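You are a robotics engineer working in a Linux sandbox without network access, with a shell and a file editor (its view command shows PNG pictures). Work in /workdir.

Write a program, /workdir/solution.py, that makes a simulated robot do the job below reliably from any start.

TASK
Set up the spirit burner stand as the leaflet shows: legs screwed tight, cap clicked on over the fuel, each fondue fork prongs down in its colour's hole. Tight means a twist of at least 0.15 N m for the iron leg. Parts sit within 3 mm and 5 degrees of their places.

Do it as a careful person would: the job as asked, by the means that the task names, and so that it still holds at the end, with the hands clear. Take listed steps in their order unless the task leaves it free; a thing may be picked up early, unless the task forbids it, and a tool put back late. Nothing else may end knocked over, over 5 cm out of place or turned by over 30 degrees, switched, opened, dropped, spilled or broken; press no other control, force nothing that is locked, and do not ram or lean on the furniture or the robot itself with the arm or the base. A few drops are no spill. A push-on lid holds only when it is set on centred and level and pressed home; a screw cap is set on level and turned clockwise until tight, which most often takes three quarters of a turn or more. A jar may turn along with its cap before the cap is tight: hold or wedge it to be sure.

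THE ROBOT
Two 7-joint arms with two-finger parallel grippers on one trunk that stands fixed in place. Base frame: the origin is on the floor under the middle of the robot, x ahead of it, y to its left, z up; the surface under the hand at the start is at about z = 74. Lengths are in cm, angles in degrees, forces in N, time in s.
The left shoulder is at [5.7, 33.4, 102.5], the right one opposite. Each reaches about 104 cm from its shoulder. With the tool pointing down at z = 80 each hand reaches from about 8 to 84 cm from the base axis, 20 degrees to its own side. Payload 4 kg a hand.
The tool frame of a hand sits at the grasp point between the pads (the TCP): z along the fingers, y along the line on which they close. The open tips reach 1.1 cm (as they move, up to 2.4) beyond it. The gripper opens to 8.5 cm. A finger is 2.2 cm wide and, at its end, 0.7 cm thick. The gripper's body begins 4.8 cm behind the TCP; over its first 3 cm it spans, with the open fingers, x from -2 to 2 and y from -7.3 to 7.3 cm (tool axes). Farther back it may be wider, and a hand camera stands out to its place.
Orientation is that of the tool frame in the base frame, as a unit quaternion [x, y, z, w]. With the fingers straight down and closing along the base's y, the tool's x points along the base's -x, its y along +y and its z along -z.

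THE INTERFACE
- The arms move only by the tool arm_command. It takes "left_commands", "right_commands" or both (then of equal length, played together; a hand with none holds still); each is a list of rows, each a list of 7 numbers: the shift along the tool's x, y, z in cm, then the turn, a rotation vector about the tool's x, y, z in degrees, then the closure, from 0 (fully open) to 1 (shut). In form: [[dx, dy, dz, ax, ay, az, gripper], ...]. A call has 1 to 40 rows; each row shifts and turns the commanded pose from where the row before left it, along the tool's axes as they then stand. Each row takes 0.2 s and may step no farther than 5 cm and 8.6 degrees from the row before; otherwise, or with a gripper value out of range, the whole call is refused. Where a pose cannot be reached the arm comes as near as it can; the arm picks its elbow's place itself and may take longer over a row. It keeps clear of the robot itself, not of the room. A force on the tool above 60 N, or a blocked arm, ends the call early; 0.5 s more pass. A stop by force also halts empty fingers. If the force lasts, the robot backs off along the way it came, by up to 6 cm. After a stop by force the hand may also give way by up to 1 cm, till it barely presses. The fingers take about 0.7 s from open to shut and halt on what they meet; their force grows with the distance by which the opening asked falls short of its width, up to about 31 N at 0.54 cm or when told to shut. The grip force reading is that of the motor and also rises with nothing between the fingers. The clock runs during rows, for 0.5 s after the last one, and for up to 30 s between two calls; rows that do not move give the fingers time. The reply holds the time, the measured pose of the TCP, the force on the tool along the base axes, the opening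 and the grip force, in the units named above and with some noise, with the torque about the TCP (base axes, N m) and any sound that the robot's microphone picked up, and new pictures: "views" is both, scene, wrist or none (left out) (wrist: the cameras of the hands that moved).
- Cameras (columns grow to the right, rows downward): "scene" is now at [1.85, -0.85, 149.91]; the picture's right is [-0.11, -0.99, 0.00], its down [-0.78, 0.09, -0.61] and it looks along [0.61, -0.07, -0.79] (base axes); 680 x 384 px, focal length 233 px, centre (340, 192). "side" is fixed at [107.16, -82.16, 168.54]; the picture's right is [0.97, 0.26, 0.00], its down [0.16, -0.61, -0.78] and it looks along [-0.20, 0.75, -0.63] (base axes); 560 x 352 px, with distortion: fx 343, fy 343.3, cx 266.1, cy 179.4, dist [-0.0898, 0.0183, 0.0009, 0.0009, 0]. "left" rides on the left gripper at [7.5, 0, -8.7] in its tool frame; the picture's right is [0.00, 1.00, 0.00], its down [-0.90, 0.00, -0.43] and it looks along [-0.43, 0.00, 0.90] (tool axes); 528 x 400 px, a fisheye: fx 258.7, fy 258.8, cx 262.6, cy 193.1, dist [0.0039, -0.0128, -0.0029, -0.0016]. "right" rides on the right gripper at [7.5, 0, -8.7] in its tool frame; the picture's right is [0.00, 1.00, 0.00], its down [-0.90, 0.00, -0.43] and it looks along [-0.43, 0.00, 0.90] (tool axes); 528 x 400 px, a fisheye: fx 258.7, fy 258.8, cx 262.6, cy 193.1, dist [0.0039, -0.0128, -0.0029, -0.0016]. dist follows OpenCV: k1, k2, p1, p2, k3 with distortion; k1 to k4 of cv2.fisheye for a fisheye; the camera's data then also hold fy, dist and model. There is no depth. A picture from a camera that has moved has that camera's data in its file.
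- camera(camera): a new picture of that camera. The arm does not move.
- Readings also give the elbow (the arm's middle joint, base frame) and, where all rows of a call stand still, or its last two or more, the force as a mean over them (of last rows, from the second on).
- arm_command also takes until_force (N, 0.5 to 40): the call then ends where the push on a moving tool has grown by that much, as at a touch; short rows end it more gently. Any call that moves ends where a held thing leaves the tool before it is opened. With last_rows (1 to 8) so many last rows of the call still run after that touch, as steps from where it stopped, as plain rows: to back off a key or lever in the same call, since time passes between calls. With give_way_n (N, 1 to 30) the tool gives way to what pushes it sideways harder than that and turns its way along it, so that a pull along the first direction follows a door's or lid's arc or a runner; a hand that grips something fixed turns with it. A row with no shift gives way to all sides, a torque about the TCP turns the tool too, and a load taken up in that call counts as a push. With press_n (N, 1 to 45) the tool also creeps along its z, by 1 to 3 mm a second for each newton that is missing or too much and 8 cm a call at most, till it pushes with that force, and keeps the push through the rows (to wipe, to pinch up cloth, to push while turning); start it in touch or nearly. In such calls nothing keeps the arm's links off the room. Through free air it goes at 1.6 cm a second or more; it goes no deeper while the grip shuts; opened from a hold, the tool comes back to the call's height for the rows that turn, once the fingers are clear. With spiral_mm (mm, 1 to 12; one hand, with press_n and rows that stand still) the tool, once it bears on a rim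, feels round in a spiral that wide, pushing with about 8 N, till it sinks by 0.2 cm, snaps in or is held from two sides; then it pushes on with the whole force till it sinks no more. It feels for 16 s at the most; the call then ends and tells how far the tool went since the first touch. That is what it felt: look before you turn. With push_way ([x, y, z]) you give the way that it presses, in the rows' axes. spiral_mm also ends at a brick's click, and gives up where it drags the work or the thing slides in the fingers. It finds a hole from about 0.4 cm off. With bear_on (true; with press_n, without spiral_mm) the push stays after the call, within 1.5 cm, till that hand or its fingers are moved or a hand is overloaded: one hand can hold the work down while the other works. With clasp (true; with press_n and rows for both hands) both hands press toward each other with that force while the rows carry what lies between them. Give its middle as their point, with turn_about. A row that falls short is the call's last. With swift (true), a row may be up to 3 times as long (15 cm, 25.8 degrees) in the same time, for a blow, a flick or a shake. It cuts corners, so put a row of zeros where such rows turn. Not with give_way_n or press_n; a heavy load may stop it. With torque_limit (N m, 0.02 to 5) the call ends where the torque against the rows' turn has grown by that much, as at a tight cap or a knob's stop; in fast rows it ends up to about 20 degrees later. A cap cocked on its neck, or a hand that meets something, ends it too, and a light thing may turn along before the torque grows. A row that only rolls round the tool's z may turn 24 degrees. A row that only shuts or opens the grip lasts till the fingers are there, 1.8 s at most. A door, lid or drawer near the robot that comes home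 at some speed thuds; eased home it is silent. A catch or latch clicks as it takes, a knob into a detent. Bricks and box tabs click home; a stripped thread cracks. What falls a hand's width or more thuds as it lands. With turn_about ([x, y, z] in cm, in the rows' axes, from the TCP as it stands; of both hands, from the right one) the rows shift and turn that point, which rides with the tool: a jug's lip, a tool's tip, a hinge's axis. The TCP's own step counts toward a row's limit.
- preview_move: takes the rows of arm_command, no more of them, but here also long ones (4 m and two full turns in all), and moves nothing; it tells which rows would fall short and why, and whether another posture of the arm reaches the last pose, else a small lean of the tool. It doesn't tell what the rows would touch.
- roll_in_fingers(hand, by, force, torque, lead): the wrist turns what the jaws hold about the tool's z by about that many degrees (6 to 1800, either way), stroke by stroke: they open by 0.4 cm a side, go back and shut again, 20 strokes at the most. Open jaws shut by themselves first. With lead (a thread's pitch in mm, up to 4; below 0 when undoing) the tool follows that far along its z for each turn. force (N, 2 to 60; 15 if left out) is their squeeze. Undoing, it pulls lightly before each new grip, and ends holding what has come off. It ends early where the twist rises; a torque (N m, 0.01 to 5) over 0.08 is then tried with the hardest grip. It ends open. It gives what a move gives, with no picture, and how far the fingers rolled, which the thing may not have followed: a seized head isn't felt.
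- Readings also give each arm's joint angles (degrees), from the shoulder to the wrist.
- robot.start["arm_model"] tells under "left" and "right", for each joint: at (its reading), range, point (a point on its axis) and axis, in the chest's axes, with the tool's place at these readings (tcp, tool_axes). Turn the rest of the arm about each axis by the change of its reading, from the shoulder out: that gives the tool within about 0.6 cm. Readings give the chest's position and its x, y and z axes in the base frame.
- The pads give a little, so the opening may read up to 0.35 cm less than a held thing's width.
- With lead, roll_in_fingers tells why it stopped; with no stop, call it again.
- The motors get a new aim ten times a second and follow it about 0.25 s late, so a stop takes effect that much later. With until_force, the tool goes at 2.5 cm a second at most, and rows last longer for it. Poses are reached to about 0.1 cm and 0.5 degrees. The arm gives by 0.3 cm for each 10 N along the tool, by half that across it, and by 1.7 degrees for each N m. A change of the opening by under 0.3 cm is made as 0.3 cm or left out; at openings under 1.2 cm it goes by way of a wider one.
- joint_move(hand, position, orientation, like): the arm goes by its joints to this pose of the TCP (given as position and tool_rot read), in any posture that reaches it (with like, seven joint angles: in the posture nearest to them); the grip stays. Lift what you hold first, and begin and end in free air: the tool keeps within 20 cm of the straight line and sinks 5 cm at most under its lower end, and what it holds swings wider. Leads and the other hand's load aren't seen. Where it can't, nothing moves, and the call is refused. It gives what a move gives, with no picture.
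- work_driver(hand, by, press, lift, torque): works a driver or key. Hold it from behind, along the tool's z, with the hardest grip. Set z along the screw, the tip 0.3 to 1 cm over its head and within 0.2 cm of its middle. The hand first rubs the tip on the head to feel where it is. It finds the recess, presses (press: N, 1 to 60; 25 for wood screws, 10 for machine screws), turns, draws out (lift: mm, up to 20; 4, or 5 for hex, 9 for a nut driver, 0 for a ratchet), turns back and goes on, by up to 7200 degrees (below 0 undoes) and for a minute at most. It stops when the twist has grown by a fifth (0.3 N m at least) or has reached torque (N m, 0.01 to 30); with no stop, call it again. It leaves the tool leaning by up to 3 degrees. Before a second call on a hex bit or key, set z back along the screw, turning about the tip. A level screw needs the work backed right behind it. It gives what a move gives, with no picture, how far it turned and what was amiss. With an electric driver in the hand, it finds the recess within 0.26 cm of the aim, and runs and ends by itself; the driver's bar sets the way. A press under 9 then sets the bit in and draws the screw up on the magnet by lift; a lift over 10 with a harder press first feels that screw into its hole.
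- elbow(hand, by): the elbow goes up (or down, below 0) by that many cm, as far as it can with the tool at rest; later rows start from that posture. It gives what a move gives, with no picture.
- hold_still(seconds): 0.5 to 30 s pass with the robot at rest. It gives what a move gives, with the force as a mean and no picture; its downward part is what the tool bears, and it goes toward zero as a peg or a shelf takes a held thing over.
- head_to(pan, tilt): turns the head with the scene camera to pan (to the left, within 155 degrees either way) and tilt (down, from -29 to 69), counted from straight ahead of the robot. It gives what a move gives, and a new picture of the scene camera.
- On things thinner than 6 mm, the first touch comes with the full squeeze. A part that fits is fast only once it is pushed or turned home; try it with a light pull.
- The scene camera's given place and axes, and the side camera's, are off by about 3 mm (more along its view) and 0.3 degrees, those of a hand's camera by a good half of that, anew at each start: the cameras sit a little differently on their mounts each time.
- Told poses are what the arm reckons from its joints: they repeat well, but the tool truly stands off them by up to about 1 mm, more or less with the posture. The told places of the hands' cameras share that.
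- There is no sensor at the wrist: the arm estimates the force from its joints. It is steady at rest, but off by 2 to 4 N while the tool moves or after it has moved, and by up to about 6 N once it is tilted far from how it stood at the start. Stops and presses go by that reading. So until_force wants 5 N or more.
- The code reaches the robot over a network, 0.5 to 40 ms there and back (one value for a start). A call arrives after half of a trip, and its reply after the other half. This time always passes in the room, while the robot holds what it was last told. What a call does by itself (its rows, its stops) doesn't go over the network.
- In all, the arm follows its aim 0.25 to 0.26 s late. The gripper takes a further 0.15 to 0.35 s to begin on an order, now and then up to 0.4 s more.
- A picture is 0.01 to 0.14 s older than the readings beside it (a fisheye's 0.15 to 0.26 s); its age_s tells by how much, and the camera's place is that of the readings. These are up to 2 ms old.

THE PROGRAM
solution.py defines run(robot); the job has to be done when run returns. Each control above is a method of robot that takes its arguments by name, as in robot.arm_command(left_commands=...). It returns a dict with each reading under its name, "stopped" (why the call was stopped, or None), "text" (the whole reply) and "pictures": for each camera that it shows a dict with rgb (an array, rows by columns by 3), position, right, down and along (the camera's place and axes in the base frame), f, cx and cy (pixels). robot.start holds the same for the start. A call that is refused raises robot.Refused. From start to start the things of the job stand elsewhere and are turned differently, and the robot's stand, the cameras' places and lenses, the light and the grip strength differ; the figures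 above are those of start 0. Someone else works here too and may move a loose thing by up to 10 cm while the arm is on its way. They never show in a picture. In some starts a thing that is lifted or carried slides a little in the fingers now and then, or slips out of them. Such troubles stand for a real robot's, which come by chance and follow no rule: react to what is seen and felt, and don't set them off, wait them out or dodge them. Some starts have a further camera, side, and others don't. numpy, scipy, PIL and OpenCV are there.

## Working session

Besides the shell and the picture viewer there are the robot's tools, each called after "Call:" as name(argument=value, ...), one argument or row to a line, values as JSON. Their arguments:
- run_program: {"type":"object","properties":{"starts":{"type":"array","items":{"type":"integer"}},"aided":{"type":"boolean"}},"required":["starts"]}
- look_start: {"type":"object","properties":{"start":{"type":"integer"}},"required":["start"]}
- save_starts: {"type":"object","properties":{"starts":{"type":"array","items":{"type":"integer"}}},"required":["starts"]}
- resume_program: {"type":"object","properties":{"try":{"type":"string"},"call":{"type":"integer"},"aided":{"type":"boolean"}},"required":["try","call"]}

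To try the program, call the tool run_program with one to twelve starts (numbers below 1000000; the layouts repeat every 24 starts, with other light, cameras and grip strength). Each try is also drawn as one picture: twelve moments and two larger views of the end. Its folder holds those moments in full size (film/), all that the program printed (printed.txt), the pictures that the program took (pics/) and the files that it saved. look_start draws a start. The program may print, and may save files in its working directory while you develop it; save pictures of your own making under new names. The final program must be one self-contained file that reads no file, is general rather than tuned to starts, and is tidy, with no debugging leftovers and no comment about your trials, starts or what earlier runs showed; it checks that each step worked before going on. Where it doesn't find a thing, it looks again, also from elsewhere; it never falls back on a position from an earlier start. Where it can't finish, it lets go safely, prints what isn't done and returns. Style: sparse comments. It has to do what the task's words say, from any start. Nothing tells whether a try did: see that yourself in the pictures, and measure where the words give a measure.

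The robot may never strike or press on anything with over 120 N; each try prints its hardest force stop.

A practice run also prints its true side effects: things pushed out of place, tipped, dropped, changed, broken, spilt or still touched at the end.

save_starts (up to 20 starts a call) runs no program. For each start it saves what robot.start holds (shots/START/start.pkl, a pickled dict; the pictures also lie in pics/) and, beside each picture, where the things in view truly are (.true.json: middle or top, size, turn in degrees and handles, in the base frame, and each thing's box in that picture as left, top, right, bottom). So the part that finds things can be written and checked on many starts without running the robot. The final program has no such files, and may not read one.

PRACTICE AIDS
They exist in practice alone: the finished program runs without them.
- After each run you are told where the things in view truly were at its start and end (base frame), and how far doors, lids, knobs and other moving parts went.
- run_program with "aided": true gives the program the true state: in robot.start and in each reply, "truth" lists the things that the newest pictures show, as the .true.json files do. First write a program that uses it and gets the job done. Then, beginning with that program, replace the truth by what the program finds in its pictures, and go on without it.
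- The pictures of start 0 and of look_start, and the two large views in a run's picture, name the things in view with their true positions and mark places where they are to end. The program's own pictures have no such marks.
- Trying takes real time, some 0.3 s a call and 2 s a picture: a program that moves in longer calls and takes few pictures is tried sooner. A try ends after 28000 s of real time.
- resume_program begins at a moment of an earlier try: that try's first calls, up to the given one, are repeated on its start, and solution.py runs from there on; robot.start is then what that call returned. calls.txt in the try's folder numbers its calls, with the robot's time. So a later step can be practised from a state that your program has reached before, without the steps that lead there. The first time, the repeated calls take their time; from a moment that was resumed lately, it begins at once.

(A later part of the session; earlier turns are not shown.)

```bash
cd /workdir; awk '/^\[1[6-9][0-9][0-9]s/' runs/030_start101/log.txt | grep -v "aim" | sed 's/ sd .*//' | cut -c1-150 | head -64; python vw.py 030_start101 504f 541f 545f
```

```text
[1604s c899]   locate yellow fork True 0.84/153 at [66.93 17.39 76.1 ] by [-0.14 -0.13 -0.  ] 0.2deg
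[1607s c902]   locate yellow fork True 0.90/149 at [66.93 17.39 76.1 ] by [-0.    0.01  0.  ] 0.3deg
[1610s c905]   locate yellow fork True 0.87/134 at [66.93 17.37 76.1 ] by [ 0.01 -0.02  0.  ] 0.3deg
[1615s c910]   grasped 1.12
[1617s c913]     fit yellow fork hand 0.83/96 [ 0.    0.02 -0.04 -0.1   0.    0.  ]
[1617s c913]     fit yellow fork hand 0.84/98 [ 0.02  0.02 -0.04 -0.17  0.05  0.04]
[1623s c918]     fit yellow fork hand 0.88/96 [ 0.   -0.03 -0.    0.05  0.01  0.  ]
[1630s c924]   LOWERED yellow fork -0.08 off [ 0.09 -0.07] F [ 0.2  1.3 -0.1]
[1634s c928]   locate yellow fork True 0.89/153 at [46.99 29.34 74.55] by [ 0.09  0.09 -0.  ] 0.1deg
[1634s c928] grasp yellow fork left cost 5.7 tilt 40 to [ 63.86 -18.4   76.05]
[1650s c935]   locate yellow fork True 0.98/129 at [47.04 29.31 74.55] by [ 0.05 -0.03  0.  ] 0.1deg
[1654s c938]   locate yellow fork True 0.89/129 at [47.   29.3  74.55] by [-0.04 -0.01 -0.  ] 0.1deg
[1657s c941]   locate yellow fork True 0.96/101 at [47.03 29.31 74.55] by [0.03 0.01 0.  ] 0.0deg
[1661s c946]   grasped 1.08
[1664s c949]     fit yellow fork hand 0.81/62 [ 0.   -0.01  0.01 -0.04  0.   -0.  ]
[1664s c949]     fit yellow fork hand 0.81/62 [ 0.   -0.01  0.01 -0.06  0.01 -0.01]
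[1674s c956]     fit yellow fork hand 1.00/16 [-0.   -0.03  0.   -0.02 -0.   -0.  ]
[1676s c959]     fit yellow fork hand 0.00/10 [0. 0. 0. 0. 0. 0.]
[1676s c959]     fit yellow fork hand 0.00/10 [0. 0. 0. 0. 0. 0.]
[1676s c959]     fit yellow fork hand 0.00/8 [0. 0. 0. 0. 0. 0.]
[1676s c959]     fit yellow fork hand 0.00/9 [0. 0. 0. 0. 0. 0.]
[1676s c959]     fit yellow fork hand 0.00/8 [0. 0. 0. 0. 0. 0.]
[1676s c959]     fit yellow fork hand 0.00/8 [0. 0. 0. 0. 0. 0.]
[1676s c959] !! 1676 s: the yellow fork is held the wrong way round
[1690s c966]     fit yellow fork hand 0.83/30 [-0.   -0.02  0.03  0.03 -0.   -0.  ]
[1690s c966]     fit yellow fork hand 0.72/32 [ 0.   -0.02  0.25  0.06 -0.   -0.01]
[1697s c972]   LOWERED yellow fork 0.11 off [-0.06 -0.04] F [-0.3  0.6  3.2]
[1700s c976]   locate yellow fork True 0.85/106 at [ 48.95 -34.77  74.55] by [-0.05 -0.27  0.  ] 0.2deg
[1710s c983] survey unsure: [] missing: []
[1710s c983] grasp yellow fork right cost 4.4 tilt 45 to [ 63.97 -18.29  76.05]
[1716s c987]   locate yellow fork True 0.81/153 at [ 48.98 -34.53  74.55] by [ 0.03  0.24 -0.  ] 0.1deg
[1720s c990]   locate yellow fork True 0.74/129 at [ 48.99 -34.62  74.55] by [ 0.01 -0.09  0.  ] 0.0deg
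[1723s c993]   locate yellow fork True 0.72/101 at [ 48.98 -34.59  74.55] by [-0.01  0.02 -0.  ] 0.0deg
[1728s c998]   grasped 1.08
[1731s c1001]     fit yellow fork hand 0.54/59 [ 0.   -0.01  0.14  0.01 -0.01 -0.  ]
[1731s c1001]     fit yellow fork hand 0.54/61 [ 0.   -0.01  0.15 -0.03  0.01 -0.01]
[1731s c1001]     fit yellow fork hand 0.56/61 [ 0.   -0.01 -0.65 -0.02  0.01 -0.01]
[1731s c1001]     fit yellow fork hand 0.40/52 [ 0.   -0.04  0.01 -0.23  0.02 -0.02]
[1731s c1001]     fit yellow fork hand 0.54/61 [ 0.   -0.01  0.95 -0.03 -0.01 -0.01]
[1731s c1001]     fit yellow fork hand 0.27/73 [ 0.   -0.01  0.   -0.06  0.   -0.01]
[1731s c1001] !! 1731 s: the yellow fork is held the wrong way round
[1737s c1005]     fit yellow fork hand 0.92/26 [-0.   -0.01  0.03 -0.03 -0.   -0.  ]
[1743s c1009]   LOWERED yellow fork -0.08 off [0.05 0.07] F [-1.3  0.3 -3. ]
[1746s c1013]   locate yellow fork True 0.86/129 at [ 52.   -19.4   74.55] by [-0.   0.1  0. ] 0.1deg
[1751s c1017] survey unsure: [] missing: []
[1751s c1017] grasp yellow fork right cost 7.3 tilt 0 to [ 52.   -17.    74.55]
[1765s c1022]   locate yellow fork True 0.98/153 at [ 51.96 -19.51  74.55] by [-0.03 -0.1  -0.  ] 0.4deg
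[1769s c1025]   locate yellow fork True 0.87/150 at [ 51.96 -19.49  74.55] by [0.   0.01 0.  ] 0.7deg
[1772s c1028]   locate yellow fork True 0.88/134 at [ 51.95 -19.55  74.55] by [-0.01 -0.06 -0.  ] 0.2deg
[1776s c1033]   grasped 1.08
[1779s c1036]     fit yellow fork hand 0.84/96 [ 0.   -0.01 -0.03 -0.13  0.01 -0.  ]
[1779s c1036]     fit yellow fork hand 0.88/99 [ 0.08 -0.01 -0.03 -0.37 -0.12  0.04]
[1791s c1042]     fit yellow fork hand 0.94/98 [ 0.   -0.01  0.07  0.09  0.   -0.  ]
[1798s c1048]   LOWERED yellow fork -0.09 off [0.02 0.07] F [-2.  -0.1 -0.7]
[1802s c1052]   locate yellow fork True 1.00/153 at [ 52.05 -34.42  74.55] by [0.05 0.08 0.  ] 0.0deg
[1802s c1052] grasp yellow fork right cost 4.6 tilt 45 to [ 63.97 -18.29  76.05]
[1819s c1058]   locate yellow fork True 0.93/153 at [ 52.03 -34.32  74.55] by [-0.02  0.1   0.  ] 0.5deg
[1823s c1061]   locate yellow fork True 1.00/129 at [ 52.05 -34.34  74.55] by [ 0.02 -0.02  0.  ] 0.2deg
[1826s c1064]   locate yellow fork True 1.00/101 at [ 52.03 -34.32  74.55] by [-0.01  0.03  0.  ] 0.0deg
[1830s c1069]   grasped 1.08
[1833s c1072]     fit yellow fork hand 1.00/59 [ 0.   -0.01  0.05 -0.04 -0.   -0.  ]
[1851s c1080]     fit yellow fork hand 0.88/59 [ 0.    0.01 -0.01  0.02  0.    0.  ]
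[1853s c1083]     fit yellow fork hand 0.95/59 [ 0.    0.01  0.   -0.05  0.   -0.  ]
[1867s c1090]   LOWERED yellow fork -0.09 off [0.02 0.06] F [-2.  -2.4  6. ]
```

View /workdir/v/a.png

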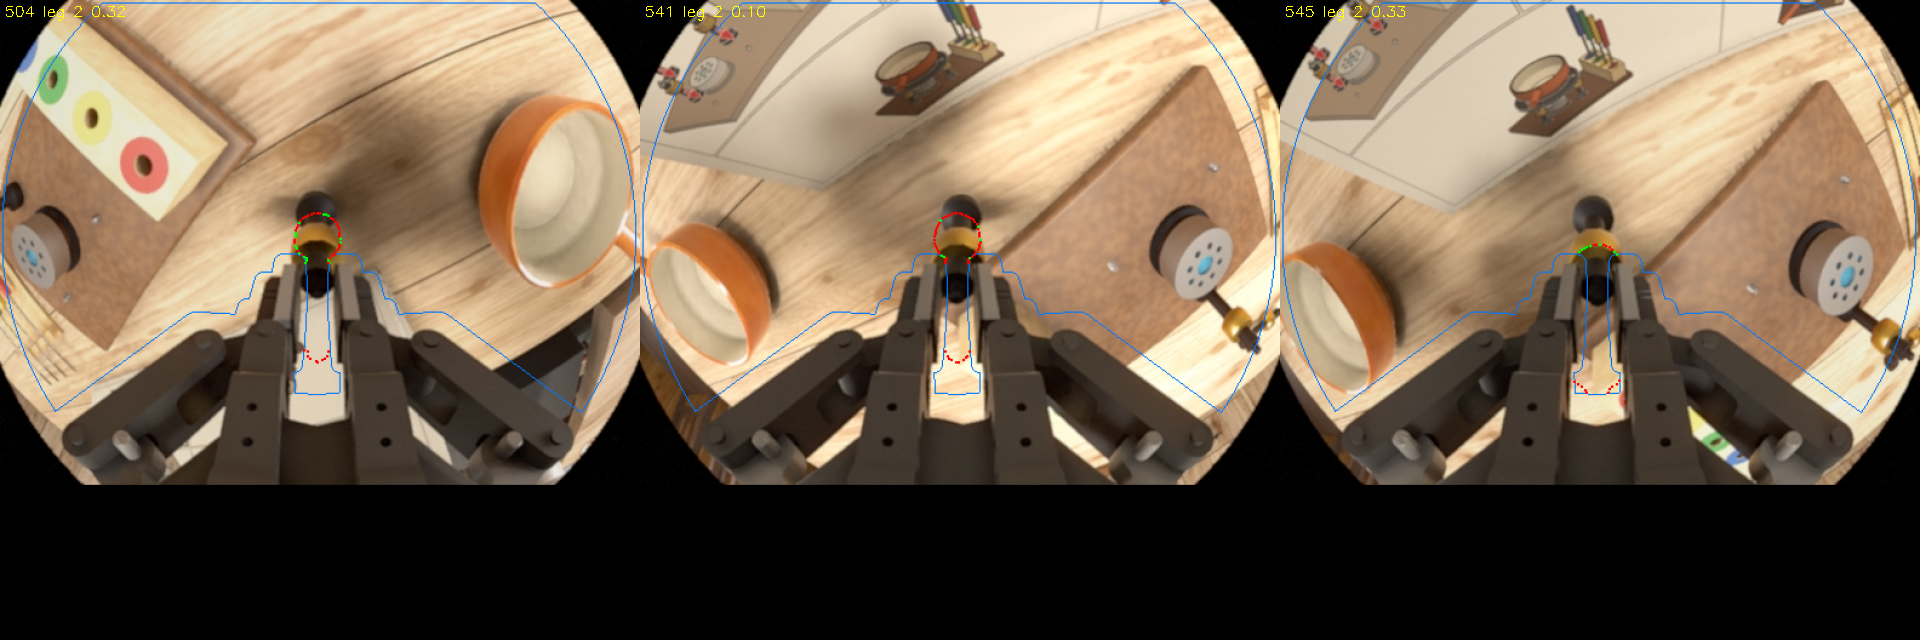

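```bash
cd /workdir && ls && wc -l src/*.py && cat mk.sh && cat dev_log.py
```

```text
base.py
cal0.py
dev_data.py
dev_log.py
dry.py
ed.py
exp1.py
exp_common.py
geo.py
gripS.pkl
heads.py
leaf.pkl
lib.py
looks.pkl
lp.py
mk.sh
mont.py
pics
reg.py
routes.pkl
runs
sb.py
sb2.py
shots
solution.py
src
start0
sv.py
t1.py
t10.py
t11.py
t12.py
t13.py
t14.py
t15.py
t16.py
t17.py
t18.py
t19.py
t2.py
t20.py
t21.py
t22.py
t23.py
t24.py
t25.py
t26.py
t27.py
t28.py
t29.py
t3.py
t30.py
t31.py
t32.py
t33.py
t34.py
t35.py
t36.py
t37.py
t38.py
t39.py
t4.py
t40.py
t41.py
t42.py
t43.py
t44.py
t45.py
t46.py
t47.py
t48.py
t49.py
t5.py
t50.py
t51.py
t52.py
t53.py
t54.py
t55.py
t56.py
t57.py
t57.sh
t58.py
t59.py
t6.py
t7.py
t8.py
t9.py
tr.py
tune.py
v
vw.py
   111 src/a_base.py
    65 src/b_arm.py
   211 src/c_view.py
   126 src/c_wpaint.py
   108 src/d_solid.py
   441 src/e_parts.py
   225 src/f_plan.py
   157 src/g_arm.py
   202 src/h_sight.py
   217 src/i_choice.py
    77 src/j_finder.py
   137 src/k_handler.py
   277 src/l_job.py
     4 src/z_run.py
  2358 total
#!/bin/bash
# mk.sh [steps] [run call done]: with run, the world is rebuilt as logged before that call
cd /workdir; cat src/[a-y]_*.py > solution.py; echo -e "\n\nSTEPS = ${1:-12}" >> solution.py
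if [ -n "$2" ]; then python - $2 $3 $4 >> solution.py <<'PY'
from vw import *
r=[r for r in records(sys.argv[1]) if r['n']<=int(sys.argv[2])][-1]
m=json.loads(json.dumps(start(0)['arm_model'],default=lambda a:np.asarray(a).tolist()))
print('RESUME =',dict(world={k:(v[0].tolist(),v[1].tolist()) for k,v in r['world'].items()},done=int(sys.argv[3]),model=m))
PY
else echo "RESUME = None" >> solution.py; fi
cat dev_log.py >> solution.py; python -c "import ast;ast.parse(open('solution.py').read())"


import pickle, sys, time, traceback
np.set_printoptions(precision=2, suppress=True, linewidth=200)
LOG = open("log.txt", "w", buffering=1)
STATE = {}
def log(*a):
    print(f"[{STATE['link'].readings['clock']:.0f}s c{STATE.get('n', 0)}]", *a, file=LOG)
def wrap_method(cls, name, after=None, before=None):
    old = getattr(cls, name)
    def new(self, *a, **k):
        if before: before(self, *a, **k)
        r = old(self, *a, **k)
        if after: after(self, r, *a, **k)
        return r
    setattr(cls, name, new)
def _call(self, r, control, **k):
    STATE["n"] = STATE.get("n", 0) + 1
    if control == "camera": STATE["pic"] = STATE["n"]
    if r.get("heard"): log("  heard", r["heard"], control)
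    if r["stopped"] and "until_force" not in k: log("  stopped", control, r["stopped"])
    if "spiral_mm" in k: log("  spiral", [l for l in r["text"].split("\n") if "touch" in l or "sank" in l or "stopped" in l])
    if control == "camera" and "truth" in r: STATE["truth"] = r["truth"]
    if r["stopped"] and "left the tool" in r["stopped"]: STATE["watch"] = [a.load.part.name for a in STATE["job"].arms if a.load]
    if STATE.get("watch") and k.get("camera") == "scene" and "truth" in r:
        log("  LANDED", [(t["name"], t["centre"], t["tilt"]) for t in r["truth"] if STATE["watch"][0].split()[0 if "fork" in STATE["watch"][0] or "leg" in STATE["watch"][0] else -1] in t["name"]]); STATE["watch"] = None
    if control == "roll_in_fingers":
        log("  roll", r[k["hand"] + "_position"], [l for l in r["text"].split("\n") if not l.startswith(("left", "right", "chest", "head p", "clock", "truth"))][:6])
wrap_method(Link, "call", _call)
_swing = Arm.swing
def swing(self, q):
    try: return _swing(self, q)
    except Failed as e:
        log("  SWING", e, self.joints, q, self.pose.p, self.planner.pose(q).p); raise
Arm.swing = swing
def _fit(self, f, thing, views, pose, slack, reaches, frame=None, skip=()):
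    if frame is not None and slack[3] != 3 or skip:
        log("    fit", thing.name, "hand" if frame is not None else "aim", f"{f.score:.2f}/{f.count}", f.shift, "sd", f.spread)
        keep(thing, views[-1], f, "fit")
wrap_method(Sight, "fit", _fit)
KEEP = open("views.pkl", "wb")
def keep(thing, v, f, kind):
    pickle.dump(dict(n=STATE["pic"], name=thing.name, kind=kind, cam=(v.pose.p, v.pose.R), tool=(v.tool.p, v.tool.R), pose=(f.pose.p, f.pose.R),
                     edges=f.edges[:, :3].astype(np.float32), found=getattr(f, "found", None), score=f.score, truth=STATE.get("truth"), free=cv2.imencode(".png", v.free)[1],
                     png=cv2.imencode(".png", v.rgb.astype(np.uint8))[1] if STATE.get("kept") != STATE["pic"] else None,
                     lens=(v.focal, v.centre, v.lens), world={t.name: (t.pose.p, t.pose.R) for t in STATE["job"].world.known()}), KEEP)
    STATE["kept"] = STATE["pic"]; KEEP.flush()
for _n in ("leaning", "nearby"): wrap_method(Sight, _n, lambda s, r, *a: setattr(s, "last", r))
def _loc0(self, thing, view, reach=13): STATE["was"] = thing.pose
def _loc(self, ok, thing, view, reach=13):
    f = self.last
    log("  locate", thing.name, ok, f"{f.score:.2f}/{f.count}", "at", f.pose @ thing.pivot, "by", f.pose @ thing.pivot - STATE["was"] @ thing.pivot, f"{norm(STATE['was'].twist_to(f.pose)):.1f}deg")
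    keep(thing, view, f, "locate")
wrap_method(Sight, "locate", _loc, _loc0)
wrap_method(Sight, "survey", lambda s, r, v, *a, **k: log("survey unsure:", [(t.name, (t.pose @ t.pivot)[:2].round().tolist()) for t in s.world.things if not t.sure and t.pose is not None and isinstance(t, (Part, Board))], "missing:", [t.name for t in s.world.things if t.pose is None]))
wrap_method(Sight, "find_leaflet", lambda s, r, v: log("leaflet", r, s.world.leaflet.pose.p[:2], round(s.world.leaflet.pose.yaw)))
wrap_method(Handler, "grasp", lambda s, r, part, plan: log("  grasped", plan.arm.opening), lambda s, part, plan: log("grasp", part.name, plan.arm.hand, f"cost {plan.cost:.1f} tilt {between((part.pose @ plan.grip).z, -UP):.0f}", "to", plan.goal.p))
wrap_method(Handler, "lower", lambda s, r, arm, pose, entry: log(f"  LOWERED {arm.load.part.name} {r:.2f}", "off", (arm.load.part.pose.p - pose.p)[:2], "F", arm.read("force")))
wrap_method(Job, "fasten", lambda s, r, step: log("DONE", step.part.name, step.part.home.p, f"{step.part.home.yaw:.1f} lean {between(step.part.home.z, UP):.1f}"))
def _print(*a):
    log("!!", *a); _p(*a)
    e = sys.exc_info()[1]
    if e is not None and not isinstance(e, Failed): log(traceback.format_exc()); _p("BUG", traceback.format_exc()[-500:])
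_p, print_ = print, _print
def run(robot):
    if RESUME: robot.start.setdefault("arm_model", RESUME["model"])
    job = STATE["job"] = Job(robot); STATE["link"] = job.link
    job.steps = job.steps[:STEPS]
    globals()["print"] = lambda *a, **k: _p(*a, **k) if k else _print(*a)
    t = time.process_time()
    if RESUME:
        for th in job.world.things:
            if th.name in RESUME["world"]: th.pose, th.sure = Pose(*map(np.array, RESUME["world"][th.name])), True
        done = RESUME["done"]
        for st in job.steps[:done]: st.part.home = job.world.board.pose.inverse() @ st.part.pose
        job.steps = job.steps[done:]
        STATE["n"] = 0; job.link.readings["arm_model"] = RESUME["model"]
    try: job.run()
    except Exception: print(traceback.format_exc()[-1200:])
    _p(f"end {job.link.readings['clock']:.0f} s, cpu {time.process_time() - t:.0f} s, calls {STATE['n']}")
```

```bash
cd /workdir && cat src/a_base.py src/b_arm.py src/c_view.py
```

```text
"""Sets up the spirit burner stand: cup, fuel, cap, legs, pot ring, caquelon, forks."""
import copy
import itertools
import re

import cv2
import numpy as np
from scipy import ndimage
from scipy.sparse.csgraph import dijkstra
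from scipy.spatial.transform import Rotation

X, Y, UP = np.eye(3)
DOWN = np.diag([-1.0, 1.0, -1.0])
HANDS = ("left", "right")
TABLE = 74.0


def vec(*values):
    return np.array(values, float)


def norm(v):
    return np.linalg.norm(v, axis=-1)


def unit(v):
    v = np.asarray(v, float)
    return v / np.maximum(norm(v), 1e-9)[..., None]


def turn(axis, degrees):
    return Rotation.from_rotvec(unit(axis) * np.radians(degrees)).as_matrix()


def heading(degrees):
    a = np.radians(degrees)
    return np.stack([np.cos(a), np.sin(a), 0 * a], -1)


def bearing(v):
    return np.degrees(np.arctan2(v[1], v[0]))


def wrap(degrees, period=360.0):
    return (degrees + period / 2) % period - period / 2


def between(a, b):
    return np.degrees(np.arccos(np.clip(unit(a) @ unit(b), -1, 1)))


def at_height(p, z):
    return vec(p[0], p[1], z)


def align(a, b):
    """The shortest turn that takes direction a to direction b."""
    axis = np.cross(a, b)
    return turn(axis if norm(axis) > 1e-9 else np.cross(a, [0.6, 0.8, 0.01]), between(a, b))


class Pose:
    def __init__(self, p, R=np.eye(3)):
        self.p, self.R = np.array(p, float), np.array(R, float)

    def __matmul__(self, other):
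        if isinstance(other, Pose):
            return Pose(self.p + self.R @ other.p, self.R @ other.R)
        return self.p + np.asarray(other, float) @ self.R.T

    def __add__(self, shift):
        return Pose(self.p + shift, self.R)

    def inverse(self):
        return Pose(-self.R.T @ self.p, self.R.T)

    def back(self, distance):
        return self + -distance * self.z

    def about(self, point, R):
        return Pose(point + R @ (self.p - point), R @ self.R)

    def twist_to(self, other):
        return Rotation.from_matrix(self.R.T @ other.R).as_rotvec(degrees=True)

    def toward(self, other, part):
        R = Rotation.from_rotvec(self.twist_to(other) * part, degrees=True).as_matrix()
        return Pose(self.p + (other.p - self.p) * part, self.R @ R)

    @property
    def z(self):
        return self.R[:, 2]

    @property
    def yaw(self):
        return bearing(self.R[:, 0])


def flat(p, yaw=0.0):
    return Pose(p, turn(UP, yaw))


def tool_axes(yaw, tilt=0.0):
    """Fingers down, the camera looking toward yaw; tilt swings the fingers that way too."""
    return turn(UP, yaw) @ turn(Y, -tilt) @ DOWN


class Failed(Exception):
    pass


class Kinematics:
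    """The arm's chain, reckoned from its straight posture."""

    def __init__(self, model, chest):
        self.low, self.high = np.array(model["range"], float).T
        self.axes = unit(model["axis"]) @ chest.R.T
        self.points = chest @ model["point"]
        self.tcp = chest @ model["tcp"]
        self.tool = Rotation.from_matrix(chest.R @ np.array(model["tool_axes"]).T).as_matrix()
        points, axes, tcp, tool = self.forward(-np.array([model["at"]], float))
        self.points, self.axes, self.tcp, self.tool = points[0], axes[0], tcp[0], tool[0]
        self.wrist_in_tool = self.tool.T @ (self.points[5] - self.tcp)
        a, b = self.axes[4], self.axes[5]
        self.wrist_frame = np.array([unit(np.cross(b, a)), unit(np.cross(a, np.cross(b, a))), a]).T

    def chain(self, q):
        R = np.broadcast_to(np.eye(3), (len(q), 3, 3))
        t = np.zeros((len(q), 3))
        points, axes = [], []
        for j in range(q.shape[1]):
            points.append(t + R @ self.points[j])
            axes.append(R @ self.axes[j])
            R = R @ Rotation.from_rotvec(np.radians(q[:, j, None]) * self.axes[j]).as_matrix()
            t = points[-1] - R @ self.points[j]
        return np.stack(points, 1), np.stack(axes, 1), t, R

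    def forward(self, q):
        points, axes, t, R = self.chain(q)
        return points, axes, t + R @ self.tcp, R @ self.tool

    def inverse(self, p, R, swivel, flip):
        """Joint angles for many poses at a given third joint and wrist side, and which exist."""
        wrist = p + R @ self.wrist_in_tool
        d = wrist - self.points[1]
        upper, fore = norm(self.points[3] - self.points[1]), norm(self.points[5] - self.points[3])
        span = np.clip(norm(d), 20, upper + fore - 0.2)
        bend = np.arccos((span ** 2 - upper ** 2 - fore ** 2) / (2 * upper * fore))
        q = np.zeros((len(p), 4))
        q[:, 2], q[:, 3] = swivel, np.degrees(bend)
        _, _, t, F = self.chain(q)
        w = t + F @ self.points[5] - self.points[1]
        lean = np.arccos(np.clip(d[:, 2] / np.hypot(w[:, 0], w[:, 2]), -1, 1))
        q[:, 1] = np.degrees(lean - np.arctan2(w[:, 0], w[:, 2]))
        out = np.arctan2(w[:, 1], np.hypot(w[:, 0], w[:, 2]) * np.sin(lean))
        q[:, 0] = np.degrees(np.arctan2(d[:, 1], d[:, 0]) - out) * np.sign(self.axes[0, 2])
        free = [0, 1, 3]
        for _ in range(5):
            points, axes, t, F = self.chain(q)
            w = t + F @ self.points[5]
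            miss = wrist - w
            J = np.cross(axes[:, free], w[:, None] - points[:, free])
            step = np.linalg.solve(J @ J.transpose(0, 2, 1) + 0.5 * np.eye(3), J @ miss[..., None])
            q[:, free] += np.clip(np.degrees(step[..., 0]), -10, 10)
        M = self.wrist_frame.T @ F.transpose(0, 2, 1) @ R @ self.tool.T @ self.wrist_frame
        side = np.where(flip, -1.0, 1.0)
        rest = np.degrees([np.arctan2(side * M[:, 1, 2], side * M[:, 0, 2]),
                           side * np.arccos(np.clip(M[:, 2, 2], -1, 1)),
                           np.arctan2(side * M[:, 2, 1], -side * M[:, 2, 0])]).T
        q = wrap(np.c_[q, rest])
        return q, norm(miss) < 0.3

    def margin(self, q):
        return np.minimum(q - self.low, self.high - q)


MOUNT = Pose([7.505, 0, -8.74], np.array([[0, 1, 0], [-0.9028, 0, -0.43], [-0.43, 0, 0.9028]]).T)
MOUNT.R = Rotation.from_matrix(MOUNT.R).as_matrix()


def finger_tip(opening):
    """How far the finger tips reach beyond the TCP."""
    return np.interp(opening, [0, 1.7, 3.4, 5.1, 6.8, 8.5], [2.42, 2.42, 2.3, 2.06, 1.67, 1.1])


def box_edges(low, high, count=7):
    grid = np.array(list(itertools.product(np.linspace(0, 1, count), repeat=3)))
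    grid = grid[((grid == 0) | (grid == 1)).sum(1) >= 2]
    return np.array(low) + grid * (np.array(high) - np.array(low))


class View:
    """One picture with its camera's geometry; a hand's view knows the tool's pose too."""

    def __init__(self, picture, mount=MOUNT, opening=None):
        self.rgb = np.asarray(picture["rgb"], np.float32)[..., :3]
        axes = np.array([picture["right"], picture["down"], picture["along"]], float).T
        self.pose = Pose(picture["position"], Rotation.from_matrix(axes).as_matrix())
        self.focal = vec(picture["f"], picture.get("fy", picture["f"]))
        self.centre = vec(picture["cx"], picture["cy"])
        self.lens = picture["dist"] if picture.get("model") == "fisheye" else None
        self.free = np.zeros(self.rgb.shape[:2], np.uint8)
        self.free[2:-2, 2:-2] = 1
        self.tool = None
        if self.lens is not None:
            rows, columns = np.indices(self.free.shape)
            self.free[np.hypot(columns - self.centre[0], rows - self.centre[1]) > 262] = 0
            self.tool = self.pose @ MOUNT.inverse()
            self.pose = self.tool @ mount
            if opening is not None:
                self.hide_gripper(opening)

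    def bent(self, angle):
        return angle * np.polyval([*self.lens[::-1], 1], angle * angle)

    def project(self, points):
        local = (np.asarray(points, float) - self.pose.p) @ self.pose.R
        if self.lens is None:
            return self.centre + self.focal * local[..., :2] / np.maximum(local[..., 2:], 1e-3)
        off = norm(local[..., :2]) + 1e-12
        angle = np.minimum(np.arctan2(off, local[..., 2]), 1.6)
        return self.centre + self.focal * local[..., :2] * (self.bent(angle) / off)[..., None]

    def rays(self, pixels):
        off = (np.asarray(pixels, float) - self.centre) / self.focal
        if self.lens is None:
            return unit(np.concatenate([off, np.ones_like(off[..., :1])], -1)) @ self.pose.R.T
        angle = radius = norm(off)[..., None] + 1e-9
        for _ in range(8):
            angle = angle * radius / self.bent(angle)
        return np.concatenate([off / radius * np.sin(angle), np.cos(angle)], -1) @ self.pose.R.T

    def on_level(self, pixels, z):
        rays = self.rays(pixels)
        return self.pose.p + rays * (z - self.pose.p[2]) / np.minimum(rays[..., 2:], -1e-3)

    def sample(self, image, pixels):
        grid = np.clip(pixels, -9, 9999).astype(np.float32)
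        shape, count = grid.shape[:-1], grid.size // 2
        grid = np.resize(grid, (count // 256 + 1, 256, 2))
        values = cv2.remap(image, grid, None, cv2.INTER_LINEAR).reshape(-1, *image.shape[2:])
        return values[:count].reshape(shape + image.shape[2:])

    def sees(self, pixels):
        return self.sample(self.free, pixels) > 0

    def hide(self, points, border=3):
        hull = cv2.convexHull(np.round(self.project(points)).astype(np.int32).clip(-3000, 3000))
        cv2.fillConvexPoly(self.free, hull, 0)
        cv2.polylines(self.free, [hull], True, 0, 2 * border + 1)

    def hide_gripper(self, opening):
        half, tip = opening / 2, finger_tip(opening)
        root = box_edges([-1.95, 0.6, -8], [1.95, 2.0, -7.5])
        knuckle = box_edges([-1.95, half + 0.3, tip - 5.2], [1.95, half + 1.4, tip - 4.1])
        link = box_edges([-1.4, half + 1, tip - 5.6], [1.4, half + 3.2, tip - 4.2])
        parts = (box_edges([-1.1, half, tip - 3.8], [1.1, half + 0.8, tip]),
                 box_edges([-0.7, half + 0.5, tip - 4.5], [0.8, half + 1.5, tip - 0.9]),
                 np.r_[root, knuckle], np.r_[root + [0, 4.5, 0], link], np.r_[root, link],
                 box_edges([-1.7, 0, -8], [1.7, 2.6, -4.8]))
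        for part, side in itertools.product(parts, (1, -1)):
            self.hide(self.tool @ (part * [1, side, 1]))


BRIGHT = vec(1, 1, 1) / 3
DARK = -BRIGHT


def edge(points, tangent, outward, tone):
    """Edge samples, one row each; a tone, or any of up to three, weighs the colours so that the inside is higher."""
    return np.hstack(np.broadcast_arrays(np.asarray(points, float), tangent, outward, *np.resize(tone, (3, 3))))


def moved(edges, pose):
    return np.c_[pose @ edges[:, :3], edges[:, 3:6] @ pose.R.T, edges[:, 6:9] @ pose.R.T, edges[:, 9:]]


def segment(a, b, outward, tone, spacing=0.4):
    a, b = np.array(a, float), np.array(b, float)
    parts = np.linspace(0, 1, max(2, int(norm(b - a) / spacing) + 1))[:, None]
    return edge(a + parts * (b - a), unit(b - a), outward, tone)


def circle(radius, z, tone, centre=(0, 0), count=72, inward=False):
    out = heading(np.arange(count) * 360 / count)
    return edge(vec(*centre, z) + radius * out, np.cross(UP, out), -out if inward else out, tone)


def facing(edges, eye):
    """The cosine between each edge's outward way and the way to the eye."""
    return (unit(eye - edges[:, :3]) * edges[:, 6:9]).sum(1)


def wall(top, depth, eye):
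    """The outline of a wall below its top edge: its foot where it faces the eye."""
    edges = top.copy()
    edges[facing(top, eye) > 0, 2] -= depth
    return edges


def wire(a, b, width, eye, spacing=0.3):
    """A thin shiny line, lighter or darker than what is behind it; it has no tone."""
    return segment(a, b, width * unit(np.cross(np.subtract(b, a), eye - np.array(a))), (0, 0, 0), spacing)


def edge_profiles(view, edges, pose, reach):
    """How sharply the tone falls outward across each edge, within reach pixels of it."""
    points = pose @ edges[:, :3]
    pixels = view.project(points)
    along = unit(view.project(points + 0.01 * edges[:, 3:6] @ pose.R.T) - pixels)
    normal = along[:, ::-1] * [1, -1]
    out = 100 * (normal * (view.project(points + 0.01 * edges[:, 6:9] @ pose.R.T) - pixels)).sum(1)
    normal *= np.where(out < 0, -1, 1)[:, None]
    steps = np.arange(-reach - 3, reach + 3.1, 0.5)
    track = pixels[:, None] + steps[:, None] * normal[:, None]

    def across(track, along):
        return sum(view.sample(view.rgb, track + k * along[:, None]) for k in (-1, 0, 1)) / 3

    colours = across(track, along)
    tones = colours @ edges[:, 9:18].reshape(-1, 3, 3).transpose(0, 2, 1)
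    fall = -5 * ndimage.gaussian_filter1d(tones, 1.6, axis=1, order=1, mode="nearest").min(2)
    thin = np.flatnonzero(~edges[:, 9:12].any(1))
    if len(thin):
        aside = (np.maximum(np.abs(out[thin]), 1.6)[:, None] * normal[thin])[:, None]
        left, right = (across(track[thin] + k * aside, along[thin]) for k in (1, -1))
        odd = np.minimum(norm(colours[thin] - left), norm(colours[thin] - right)) - norm(left - right) / 2
        width = np.clip(np.median(np.abs(out[thin])) * 0.6, 1, 5)
        fall[thin] = ndimage.gaussian_filter1d(np.maximum(odd, 0), width, axis=1, mode="nearest")
    level = ndimage.uniform_filter1d(colours.mean(2), 11, axis=1)
    fall = fall / (level + 25) * view.sees(track)
    return pixels, normal, steps[6:-6], fall[:, 6:-6], view.sees(pixels)


def nudged(pose, x, frame):
    """The pose shifted (cm) and turned (degrees) along the axes of a frame and about its origin."""
    return pose.about(frame.p, Rotation.from_rotvec(frame.R @ x[3:6], degrees=True).as_matrix()) + frame.R @ x[:3]


class Fit:
    """Moves a model until its edges lie on those in the views.

    Slack is the spread allowed in the frame, fringe that of the pixels by which all edges show too far out.
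    """

    def __init__(self, views, outline, pose, slack, reaches, frame, in_sight=None, fringe=0.2):
        spread = np.maximum(np.r_[slack, fringe], 1e-5)
        x = np.zeros(7)
        self.pose, self.shift, self.spread = pose, x[:6], spread[:6]
        for reach in reaches:
            rows = [self.measure(view, outline, pose, x, frame, reach, in_sight) for view in views]
            J, miss, weight, self.edges = (np.concatenate(part) for part in zip(*rows))
            self.count = len(miss)
            if self.count < 12:
                self.score = 0.0
                return
            step = np.zeros(7)
            for scale in np.geomspace(max(reach / 2, 0.6), max(reach / 6, 0.45), 7):
                w = weight / (1 + ((miss - J @ step) / scale) ** 2) ** 2
                H = J.T @ (J * w[:, None]) + np.diag(spread ** -2.0)
                step = np.linalg.solve(H, J.T @ (w * miss) - x / spread ** 2)
            x = x + step
            self.found = (np.abs(miss - J @ step) < 1.0) & (weight > 0.15)
            self.pose, self.score = nudged(pose, x, frame), self.found.mean()
            self.shift, self.spread = x[:6], np.sqrt(np.diag(np.linalg.inv(H)))[:6]

    @property
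    def matched(self):
        return self.score * self.count

    @staticmethod
    def measure(view, outline, start, x, frame, reach, in_sight):
        pose = nudged(start, x, frame)
        edges = outline(pose.inverse() @ view.pose.p)
        pixels, normal, steps, fall, seen = edge_profiles(view, edges, pose, reach)
        if in_sight is not None:
            seen &= in_sight(pose @ edges[:, :3], view.pose.p)
        peaks = np.where((fall[:, 1:-1] >= fall[:, :-2]) & (fall[:, 1:-1] > fall[:, 2:]), fall[:, 1:-1], 0)
        best = 1 + np.argmax(peaks / (1 + (steps[1:-1] / reach) ** 2), 1)
        row = np.arange(len(edges))
        a, b, c = fall[row, best - 1], fall[row, best], fall[row, best + 1]
        miss = steps[best] + np.clip(0.25 * (a - c) / np.minimum(a - 2 * b + c, -1e-9), -0.3, 0.3) - x[6]
        strength = np.maximum(peaks[row, best - 1], 0)
        J = [((view.project(nudged(start, x + 0.01 * d, frame) @ edges[:, :3]) - pixels) * normal).sum(1) * 100
             for d in np.eye(7)[:6]]
        weight = strength ** 2 / (strength ** 2 + 0.1 ** 2)
        return np.c_[np.array(J).T, np.ones(len(edges))][seen], miss[seen], weight[seen], edges[seen]
```

```bash
cd /workdir && cat src/c_wpaint.py src/d_solid.py
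```

```text
# Ranges of log(red / green), log(blue / green) and log brightness, all relative to the table top.
PAINTS = {
    "wood": ((-0.07, 0.07), (-0.07, 0.05), (-0.5, 0.3)),
    "ground": ((-0.08, 0.2), (-0.2, 0.06), (-0.65, 0.3)),
    "cork": ((0.07, 0.22), (-0.11, 0.05), (-0.9, -0.28)),
    "pine": ((-0.03, 0.09), (-0.24, -0.12), (-0.5, 0.15)),
    "copper": ((0.28, 1.3), (-0.9, -0.08), (-2.4, -0.2)),
    "gel": ((-1.2, -0.35), (0.18, 0.48), (-0.7, 0.3)),
    "grey": ((-0.22, -0.04), (0.1, 0.3), (-0.75, 0.4)),
    "card": ((-0.2, 0.1), (-0.06, 0.22), (-1.2, 0.5)),
    "iron": ((-0.25, 0.2), (-0.3, 0.35), (-3.5, -0.85)),
    "hole": ((-0.3, 0.3), (-0.3, 0.35), (-3.5, -0.6)),
    "brass": ((-0.06, 0.3), (-1.3, -0.27), (-1.4, 0.15)),
    "orange": ((0.2, 0.6), (-0.8, -0.18), (-0.9, 0.15)),
    "cream": ((-0.14, -0.03), (-0.03, 0.1), (-0.5, 0.35)),
    "red": ((0.38, 1.2), (-0.12, 0.2), (-1.3, 0.0)),
    "yellow": ((-0.15, 0.15), (-1.4, -0.35), (-0.8, 0.25)),
    "green": ((-0.9, -0.28), (-0.6, -0.12), (-1.3, 0.05)),
    "blue": ((-0.55, -0.15), (0.4, 0.85), (-1.2, 0.05)),
}


def patch(paint, points, normals=(0, 0, 0)):
    """Points of one paint; with normals they count only where they face the eye."""
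    points = np.array(points, float).reshape(-1, 3)
    return paint, points, np.broadcast_to(np.array(normals, float), points.shape)


def rim(points, inward, depth=2):
    """Pairs of points astride the edge of some card, which differs from what lies beside it."""
    return patch("rim", np.r_[points + depth * inward, points - 2 * inward])


def around(radius, z, count=12, centre=(0, 0)):
    return vec(*centre, z) + radius * heading(np.arange(count) * 360 / count)


def lattice(xs, ys, zs):
    return np.stack(np.meshgrid(xs, ys, zs), -1).reshape(-1, 3).astype(float)


class Painted:
    """A view as maps of how well each pixel matches each paint."""

    def __init__(self, view, table_colour):
        self.view, self.maps = view, {}
        logs = np.log((view.rgb + 10) / (table_colour + 10)).astype(np.float32)
        self.shades = (logs[..., 0] - logs[..., 1], logs[..., 2] - logs[..., 1], logs.mean(2))

    def map(self, paint):
        if paint not in self.maps:
            off = sum((np.maximum(np.maximum(low - shade, shade - high), 0) / soft) ** 2
                      for shade, (low, high), soft in zip(self.shades, PAINTS[paint], (0.06, 0.06, 0.2)))
            self.maps[paint] = np.exp(-off).astype(np.float32)
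        return self.maps[paint]

    def shown(self, paint, pixels):
        if paint != "rim":
            return self.view.sample(self.map(paint), pixels)
        if paint not in self.maps:
            red, blue, light = self.shades
            unprinted = cv2.morphologyEx(np.dstack([light, self.map("card")]), cv2.MORPH_CLOSE, np.ones((5, 5)))
            self.maps[paint] = cv2.blur(np.dstack([cv2.medianBlur(blue - red, 5), unprinted]), (2, 2))
        inside, outside = np.split(self.view.sample(self.maps[paint], pixels), 2, 1)
        step = (inside - outside)[..., 0] / 0.14 + np.abs(inside - outside)[..., 1] / 0.4
        return np.tile(np.clip(step, 0, 1) * inside[..., 2], 2)

    def match(self, patches, stance, spots):
        """How well the patches agree with the picture at each spot: rows of x, y and yaw."""
        R = Rotation.from_rotvec(spots[:, 2:] * UP, degrees=True).as_matrix() @ stance.R
        p = np.c_[spots[:, :2], 0 * spots[:, 0]] + stance.p[2] * UP
        p += Rotation.from_rotvec(spots[:, 2:] * UP, degrees=True).apply(stance.p * [1, 1, 0])
        return self.agreement(patches, p, R)

    def agreement(self, patches, p, R):
        doubt = np.zeros(len(p))
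        for paint, points, normals in patches:
            points = p[:, None] + points @ R.transpose(0, 2, 1)
            faces = ((self.view.pose.p - points) * (normals @ R.transpose(0, 2, 1))).sum(-1) >= 0
            pixels = self.view.project(points)
            seen = faces & self.view.sees(pixels)
            hits = (self.shown(paint, pixels) * seen).sum(1)
            doubt += (faces.sum(1) + 0.1) / (hits + 0.35 * (faces & ~seen).sum(1) + 0.01)
        return len(patches) / doubt

    def near(self, look, pose):
        """The best match within 2 cm of a pose."""
        point = (pose @ look.stance.inverse() @ look.pivot) * [1, 1, 0]
        steps = np.linspace(-2, 2, 11)
        return self.match(look.keys + look.patches, pose + -point, point + lattice(steps, steps, [-8, -4, 0, 4, 8])).max()

    def search(self, look, low, high, count=1):
        """The best matches within the corners low and high, as pairs of a score and a pose."""
        stance = Pose(-look.pivot * [1, 1, 0]) @ look.stance
        step = max(look.step, np.sqrt(np.prod(high - low) / 30000))
        spots = lattice(np.arange(low[0], high[0], step), np.arange(low[1], high[1], step), [0])
        if look.keys:
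            score = self.match(look.keys, stance, spots)
            spots = spots[[i for i in np.argsort(-score)[:500] if score[i] > 0.35]]
        if not len(spots):
            return []
        yaws = np.arange(0, look.period, look.turn)
        spots = (spots[:, None] + yaws[:, None] * UP).reshape(-1, 3)
        patches, found = look.keys + look.patches, []
        score = self.match(patches, stance, spots)
        for _ in range(count + 2):
            best = spots[np.argmax(score)]
            score[norm(spots[:, :2] - best[:2]) < 2.5 * max(1, look.step)] = 0
            for scale in (0.4, 0.2):
                near = np.arange(-3, 4) * scale
                trials = best + lattice(near * step, near * step, near * look.turn * (len(yaws) > 1))
                fine = self.match(patches, stance, trials)
                best = np.average(trials, 0, np.exp((fine - fine.max()) * 80))
            found.append((fine.max(), flat([*best[:2], 0], best[2]) @ stance))
        return sorted(found, key=lambda pair: -pair[0])


class Look:
    """How a thing is painted in one stance; the keys look the same at any yaw about the pivot."""

    def __init__(self, keys, patches=(), stance=flat([0, 0, TABLE]), pivot=(0, 0, 0), period=360, turn=10, step=0.6):
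        self.keys, self.patches, self.stance = list(keys), list(patches), stance
        self.pivot = stance @ pivot
        self.period, self.turn, self.step = period if patches else turn, turn, step


class Solid:
    """A box, or an upright drum, in the frame of its thing."""

    def __init__(self, low, high, drum=False, bevel=0.0, R=np.eye(3)):
        low, high = np.array(low, float), np.array(high, float)
        self.frame = Pose(R @ (low + high) / 2, R)
        self.half, self.drum, self.bevel = (high - low) / 2, drum, bevel

    def distance(self, pose, points):
        q = np.abs((pose @ self.frame).inverse() @ points)
        if self.drum:
            q = np.stack([np.hypot(q[..., 0], q[..., 1]), q[..., 2]], -1) - self.half[1:]
        else:
            q = q - self.half
        return norm(np.maximum(q, 0)) + np.minimum(q.max(-1), 0)

    def crossing(self, pose, points, eye):
        """Whether the line from the eye meets it before, and behind, each point."""
        local = (pose @ self.frame).inverse()
        a = local @ points
        d = unit(local @ eye - a) + 1e-9
        ends = np.sort([(-self.half - a) / d, (self.half - a) / d], 0)
        if self.drum:
            A, B = (d[:, :2] ** 2).sum(1), (a * d)[:, :2].sum(1)
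            root = np.sqrt(np.maximum(B * B - A * ((a[:, :2] ** 2).sum(1) - self.half[0] ** 2), 0))
            ends[:, :, :2] = np.array([(-B - root) / A, (-B + root) / A])[..., None]
        enter, leave = ends[0].max(1), ends[1].min(1)
        met = leave > enter + 0.02
        return met & (leave > 0.15), met & (enter < -0.15)

    def skin(self):
        """Points on its edges, 2 cm apart at the most."""
        steps = [np.linspace(-h, h, int(h) + 2) for h in self.half]
        if self.drum:
            ring = self.half[0] * heading(np.linspace(0, 360, int(3 * self.half[0]) + 4, endpoint=False))
            return self.frame @ np.concatenate([ring + z * UP for z in steps[2]])
        grid = np.array(list(itertools.product(*steps)))
        return self.frame @ grid[np.isclose(np.abs(grid), self.half).sum(1) >= 2]

    def outline(self, eye, tone, spacing=0.3):
        eye, core = self.frame.inverse() @ eye, self.half - self.bevel
        corners, lines = [], []
        if self.drum:
            out = heading(np.linspace(0, 360, int(2 * np.pi * core[0] / spacing) + 8, endpoint=False))
            corners = [(out * core[0] + end * core[2], np.cross(UP, out), out, end) for end in (UP, -UP)]
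            if norm(eye[:2]) > self.half[0]:
                spread = np.degrees(np.arccos(self.half[0] / norm(eye[:2])))
                for side in heading(bearing(eye) + vec(spread, -spread)):
                    middle, rise = side * self.half[0], UP * max(core[2] - 0.15, 0)
                    lines.append(segment(middle - rise, middle + rise + 1e-3 * UP, side, tone, spacing))
        else:
            for axis, s, t in itertools.product(range(3), (1, -1), (1, -1)):
                along, a, b = np.roll(np.eye(3), -axis, 0) * [[1], [s], [t]]
                steps = np.linspace(-1, 1, int(2 * core[axis] / spacing) + 3)[1:-1, None]
                corners.append(((a + b + steps * along) * core, along, a, b))
        for points, along, a, b in corners:
            to_a, to_b = (((eye - points) * n).sum(1, keepdims=True) for n in (a, b))
            out = unit(np.abs(to_b) * a + np.abs(to_a) * b)
            lines.append(edge(points + self.bevel * out, along, out, tone)[(to_a * to_b < 0)[:, 0]])
        return moved(np.concatenate(lines), self.frame)


def drum(radius, bottom, top, centre=(0, 0), bevel=0.0):
    x, y = centre
    return Solid([x - radius, y - radius, bottom], [x + radius, y + radius, top], True, bevel)


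HERE = Pose([0, 0, 0])


def unhidden(edges, eye, solids):
    for solid in solids:
        edges = edges[~solid.crossing(HERE, edges[:, :3], eye)[0]]
    return edges


class Lathe:
    """A turned shape: rows of radius and height from the foot upward."""

    def __init__(self, *profile):
        self.profile = np.array([(0, profile[0][1]), *profile, (0, profile[-1][1])], float)

    def first_met(self, points, ways):
        """The height at which each ray first runs into the shape, or -1."""
        track = points[:, None] + np.linspace(0.12, 10, 100)[:, None] * ways[:, None]
        radii = np.interp(track[..., 2], self.profile[:, 1], self.profile[:, 0], 0, 0)
        inside = norm(track[..., :2]) < radii - 0.02
        return np.where(inside.any(1), track[np.arange(len(track)), inside.argmax(1), 2], -1)

    def outline(self, eye, tone, spacing=0.2):
        """Its visible outline, and the height of what lies behind each edge."""
        lines, slopes = [], unit(np.diff(self.profile, axis=0))
        for (r, z), (next_r, next_z), (dr, dz) in zip(self.profile, self.profile[1:], slopes):
            cosine = (r + dr / dz * (eye[2] - z)) / norm(eye[:2]) if dz > 0 else 1
            for side in heading(bearing(eye) + np.degrees(np.arccos(cosine)) * vec(1, -1)) if abs(cosine) < 1 else ():
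                lines.append(segment(side * r + z * UP, side * next_r + next_z * UP, side * dz - dr * UP, tone, spacing)[1:-1])
        for (r, z), below, above in zip(self.profile[1:], slopes, slopes[1:]):
            rim = circle(r, z, tone, count=int(2 * np.pi * r / spacing) + 8)
            a, b = (rim[:, 6:9] * dz - dr * UP for dr, dz in (below, above))
            to_a, to_b = (((eye - rim[:, :3]) * n).sum(1, keepdims=True) for n in (a, b))
            rim[:, 6:9] = unit(np.abs(to_b) * a + np.abs(to_a) * b)
            lines.append(rim[(to_a * to_b < 0)[:, 0] & (below[0] * above[1] > below[1] * above[0])])
        edges = np.concatenate(lines)
        ways = unit(eye - edges[:, :3])
        seen = self.first_met(edges[:, :3], ways) < 0
        return edges[seen], self.first_met(edges[seen, :3], -ways[seen])
```

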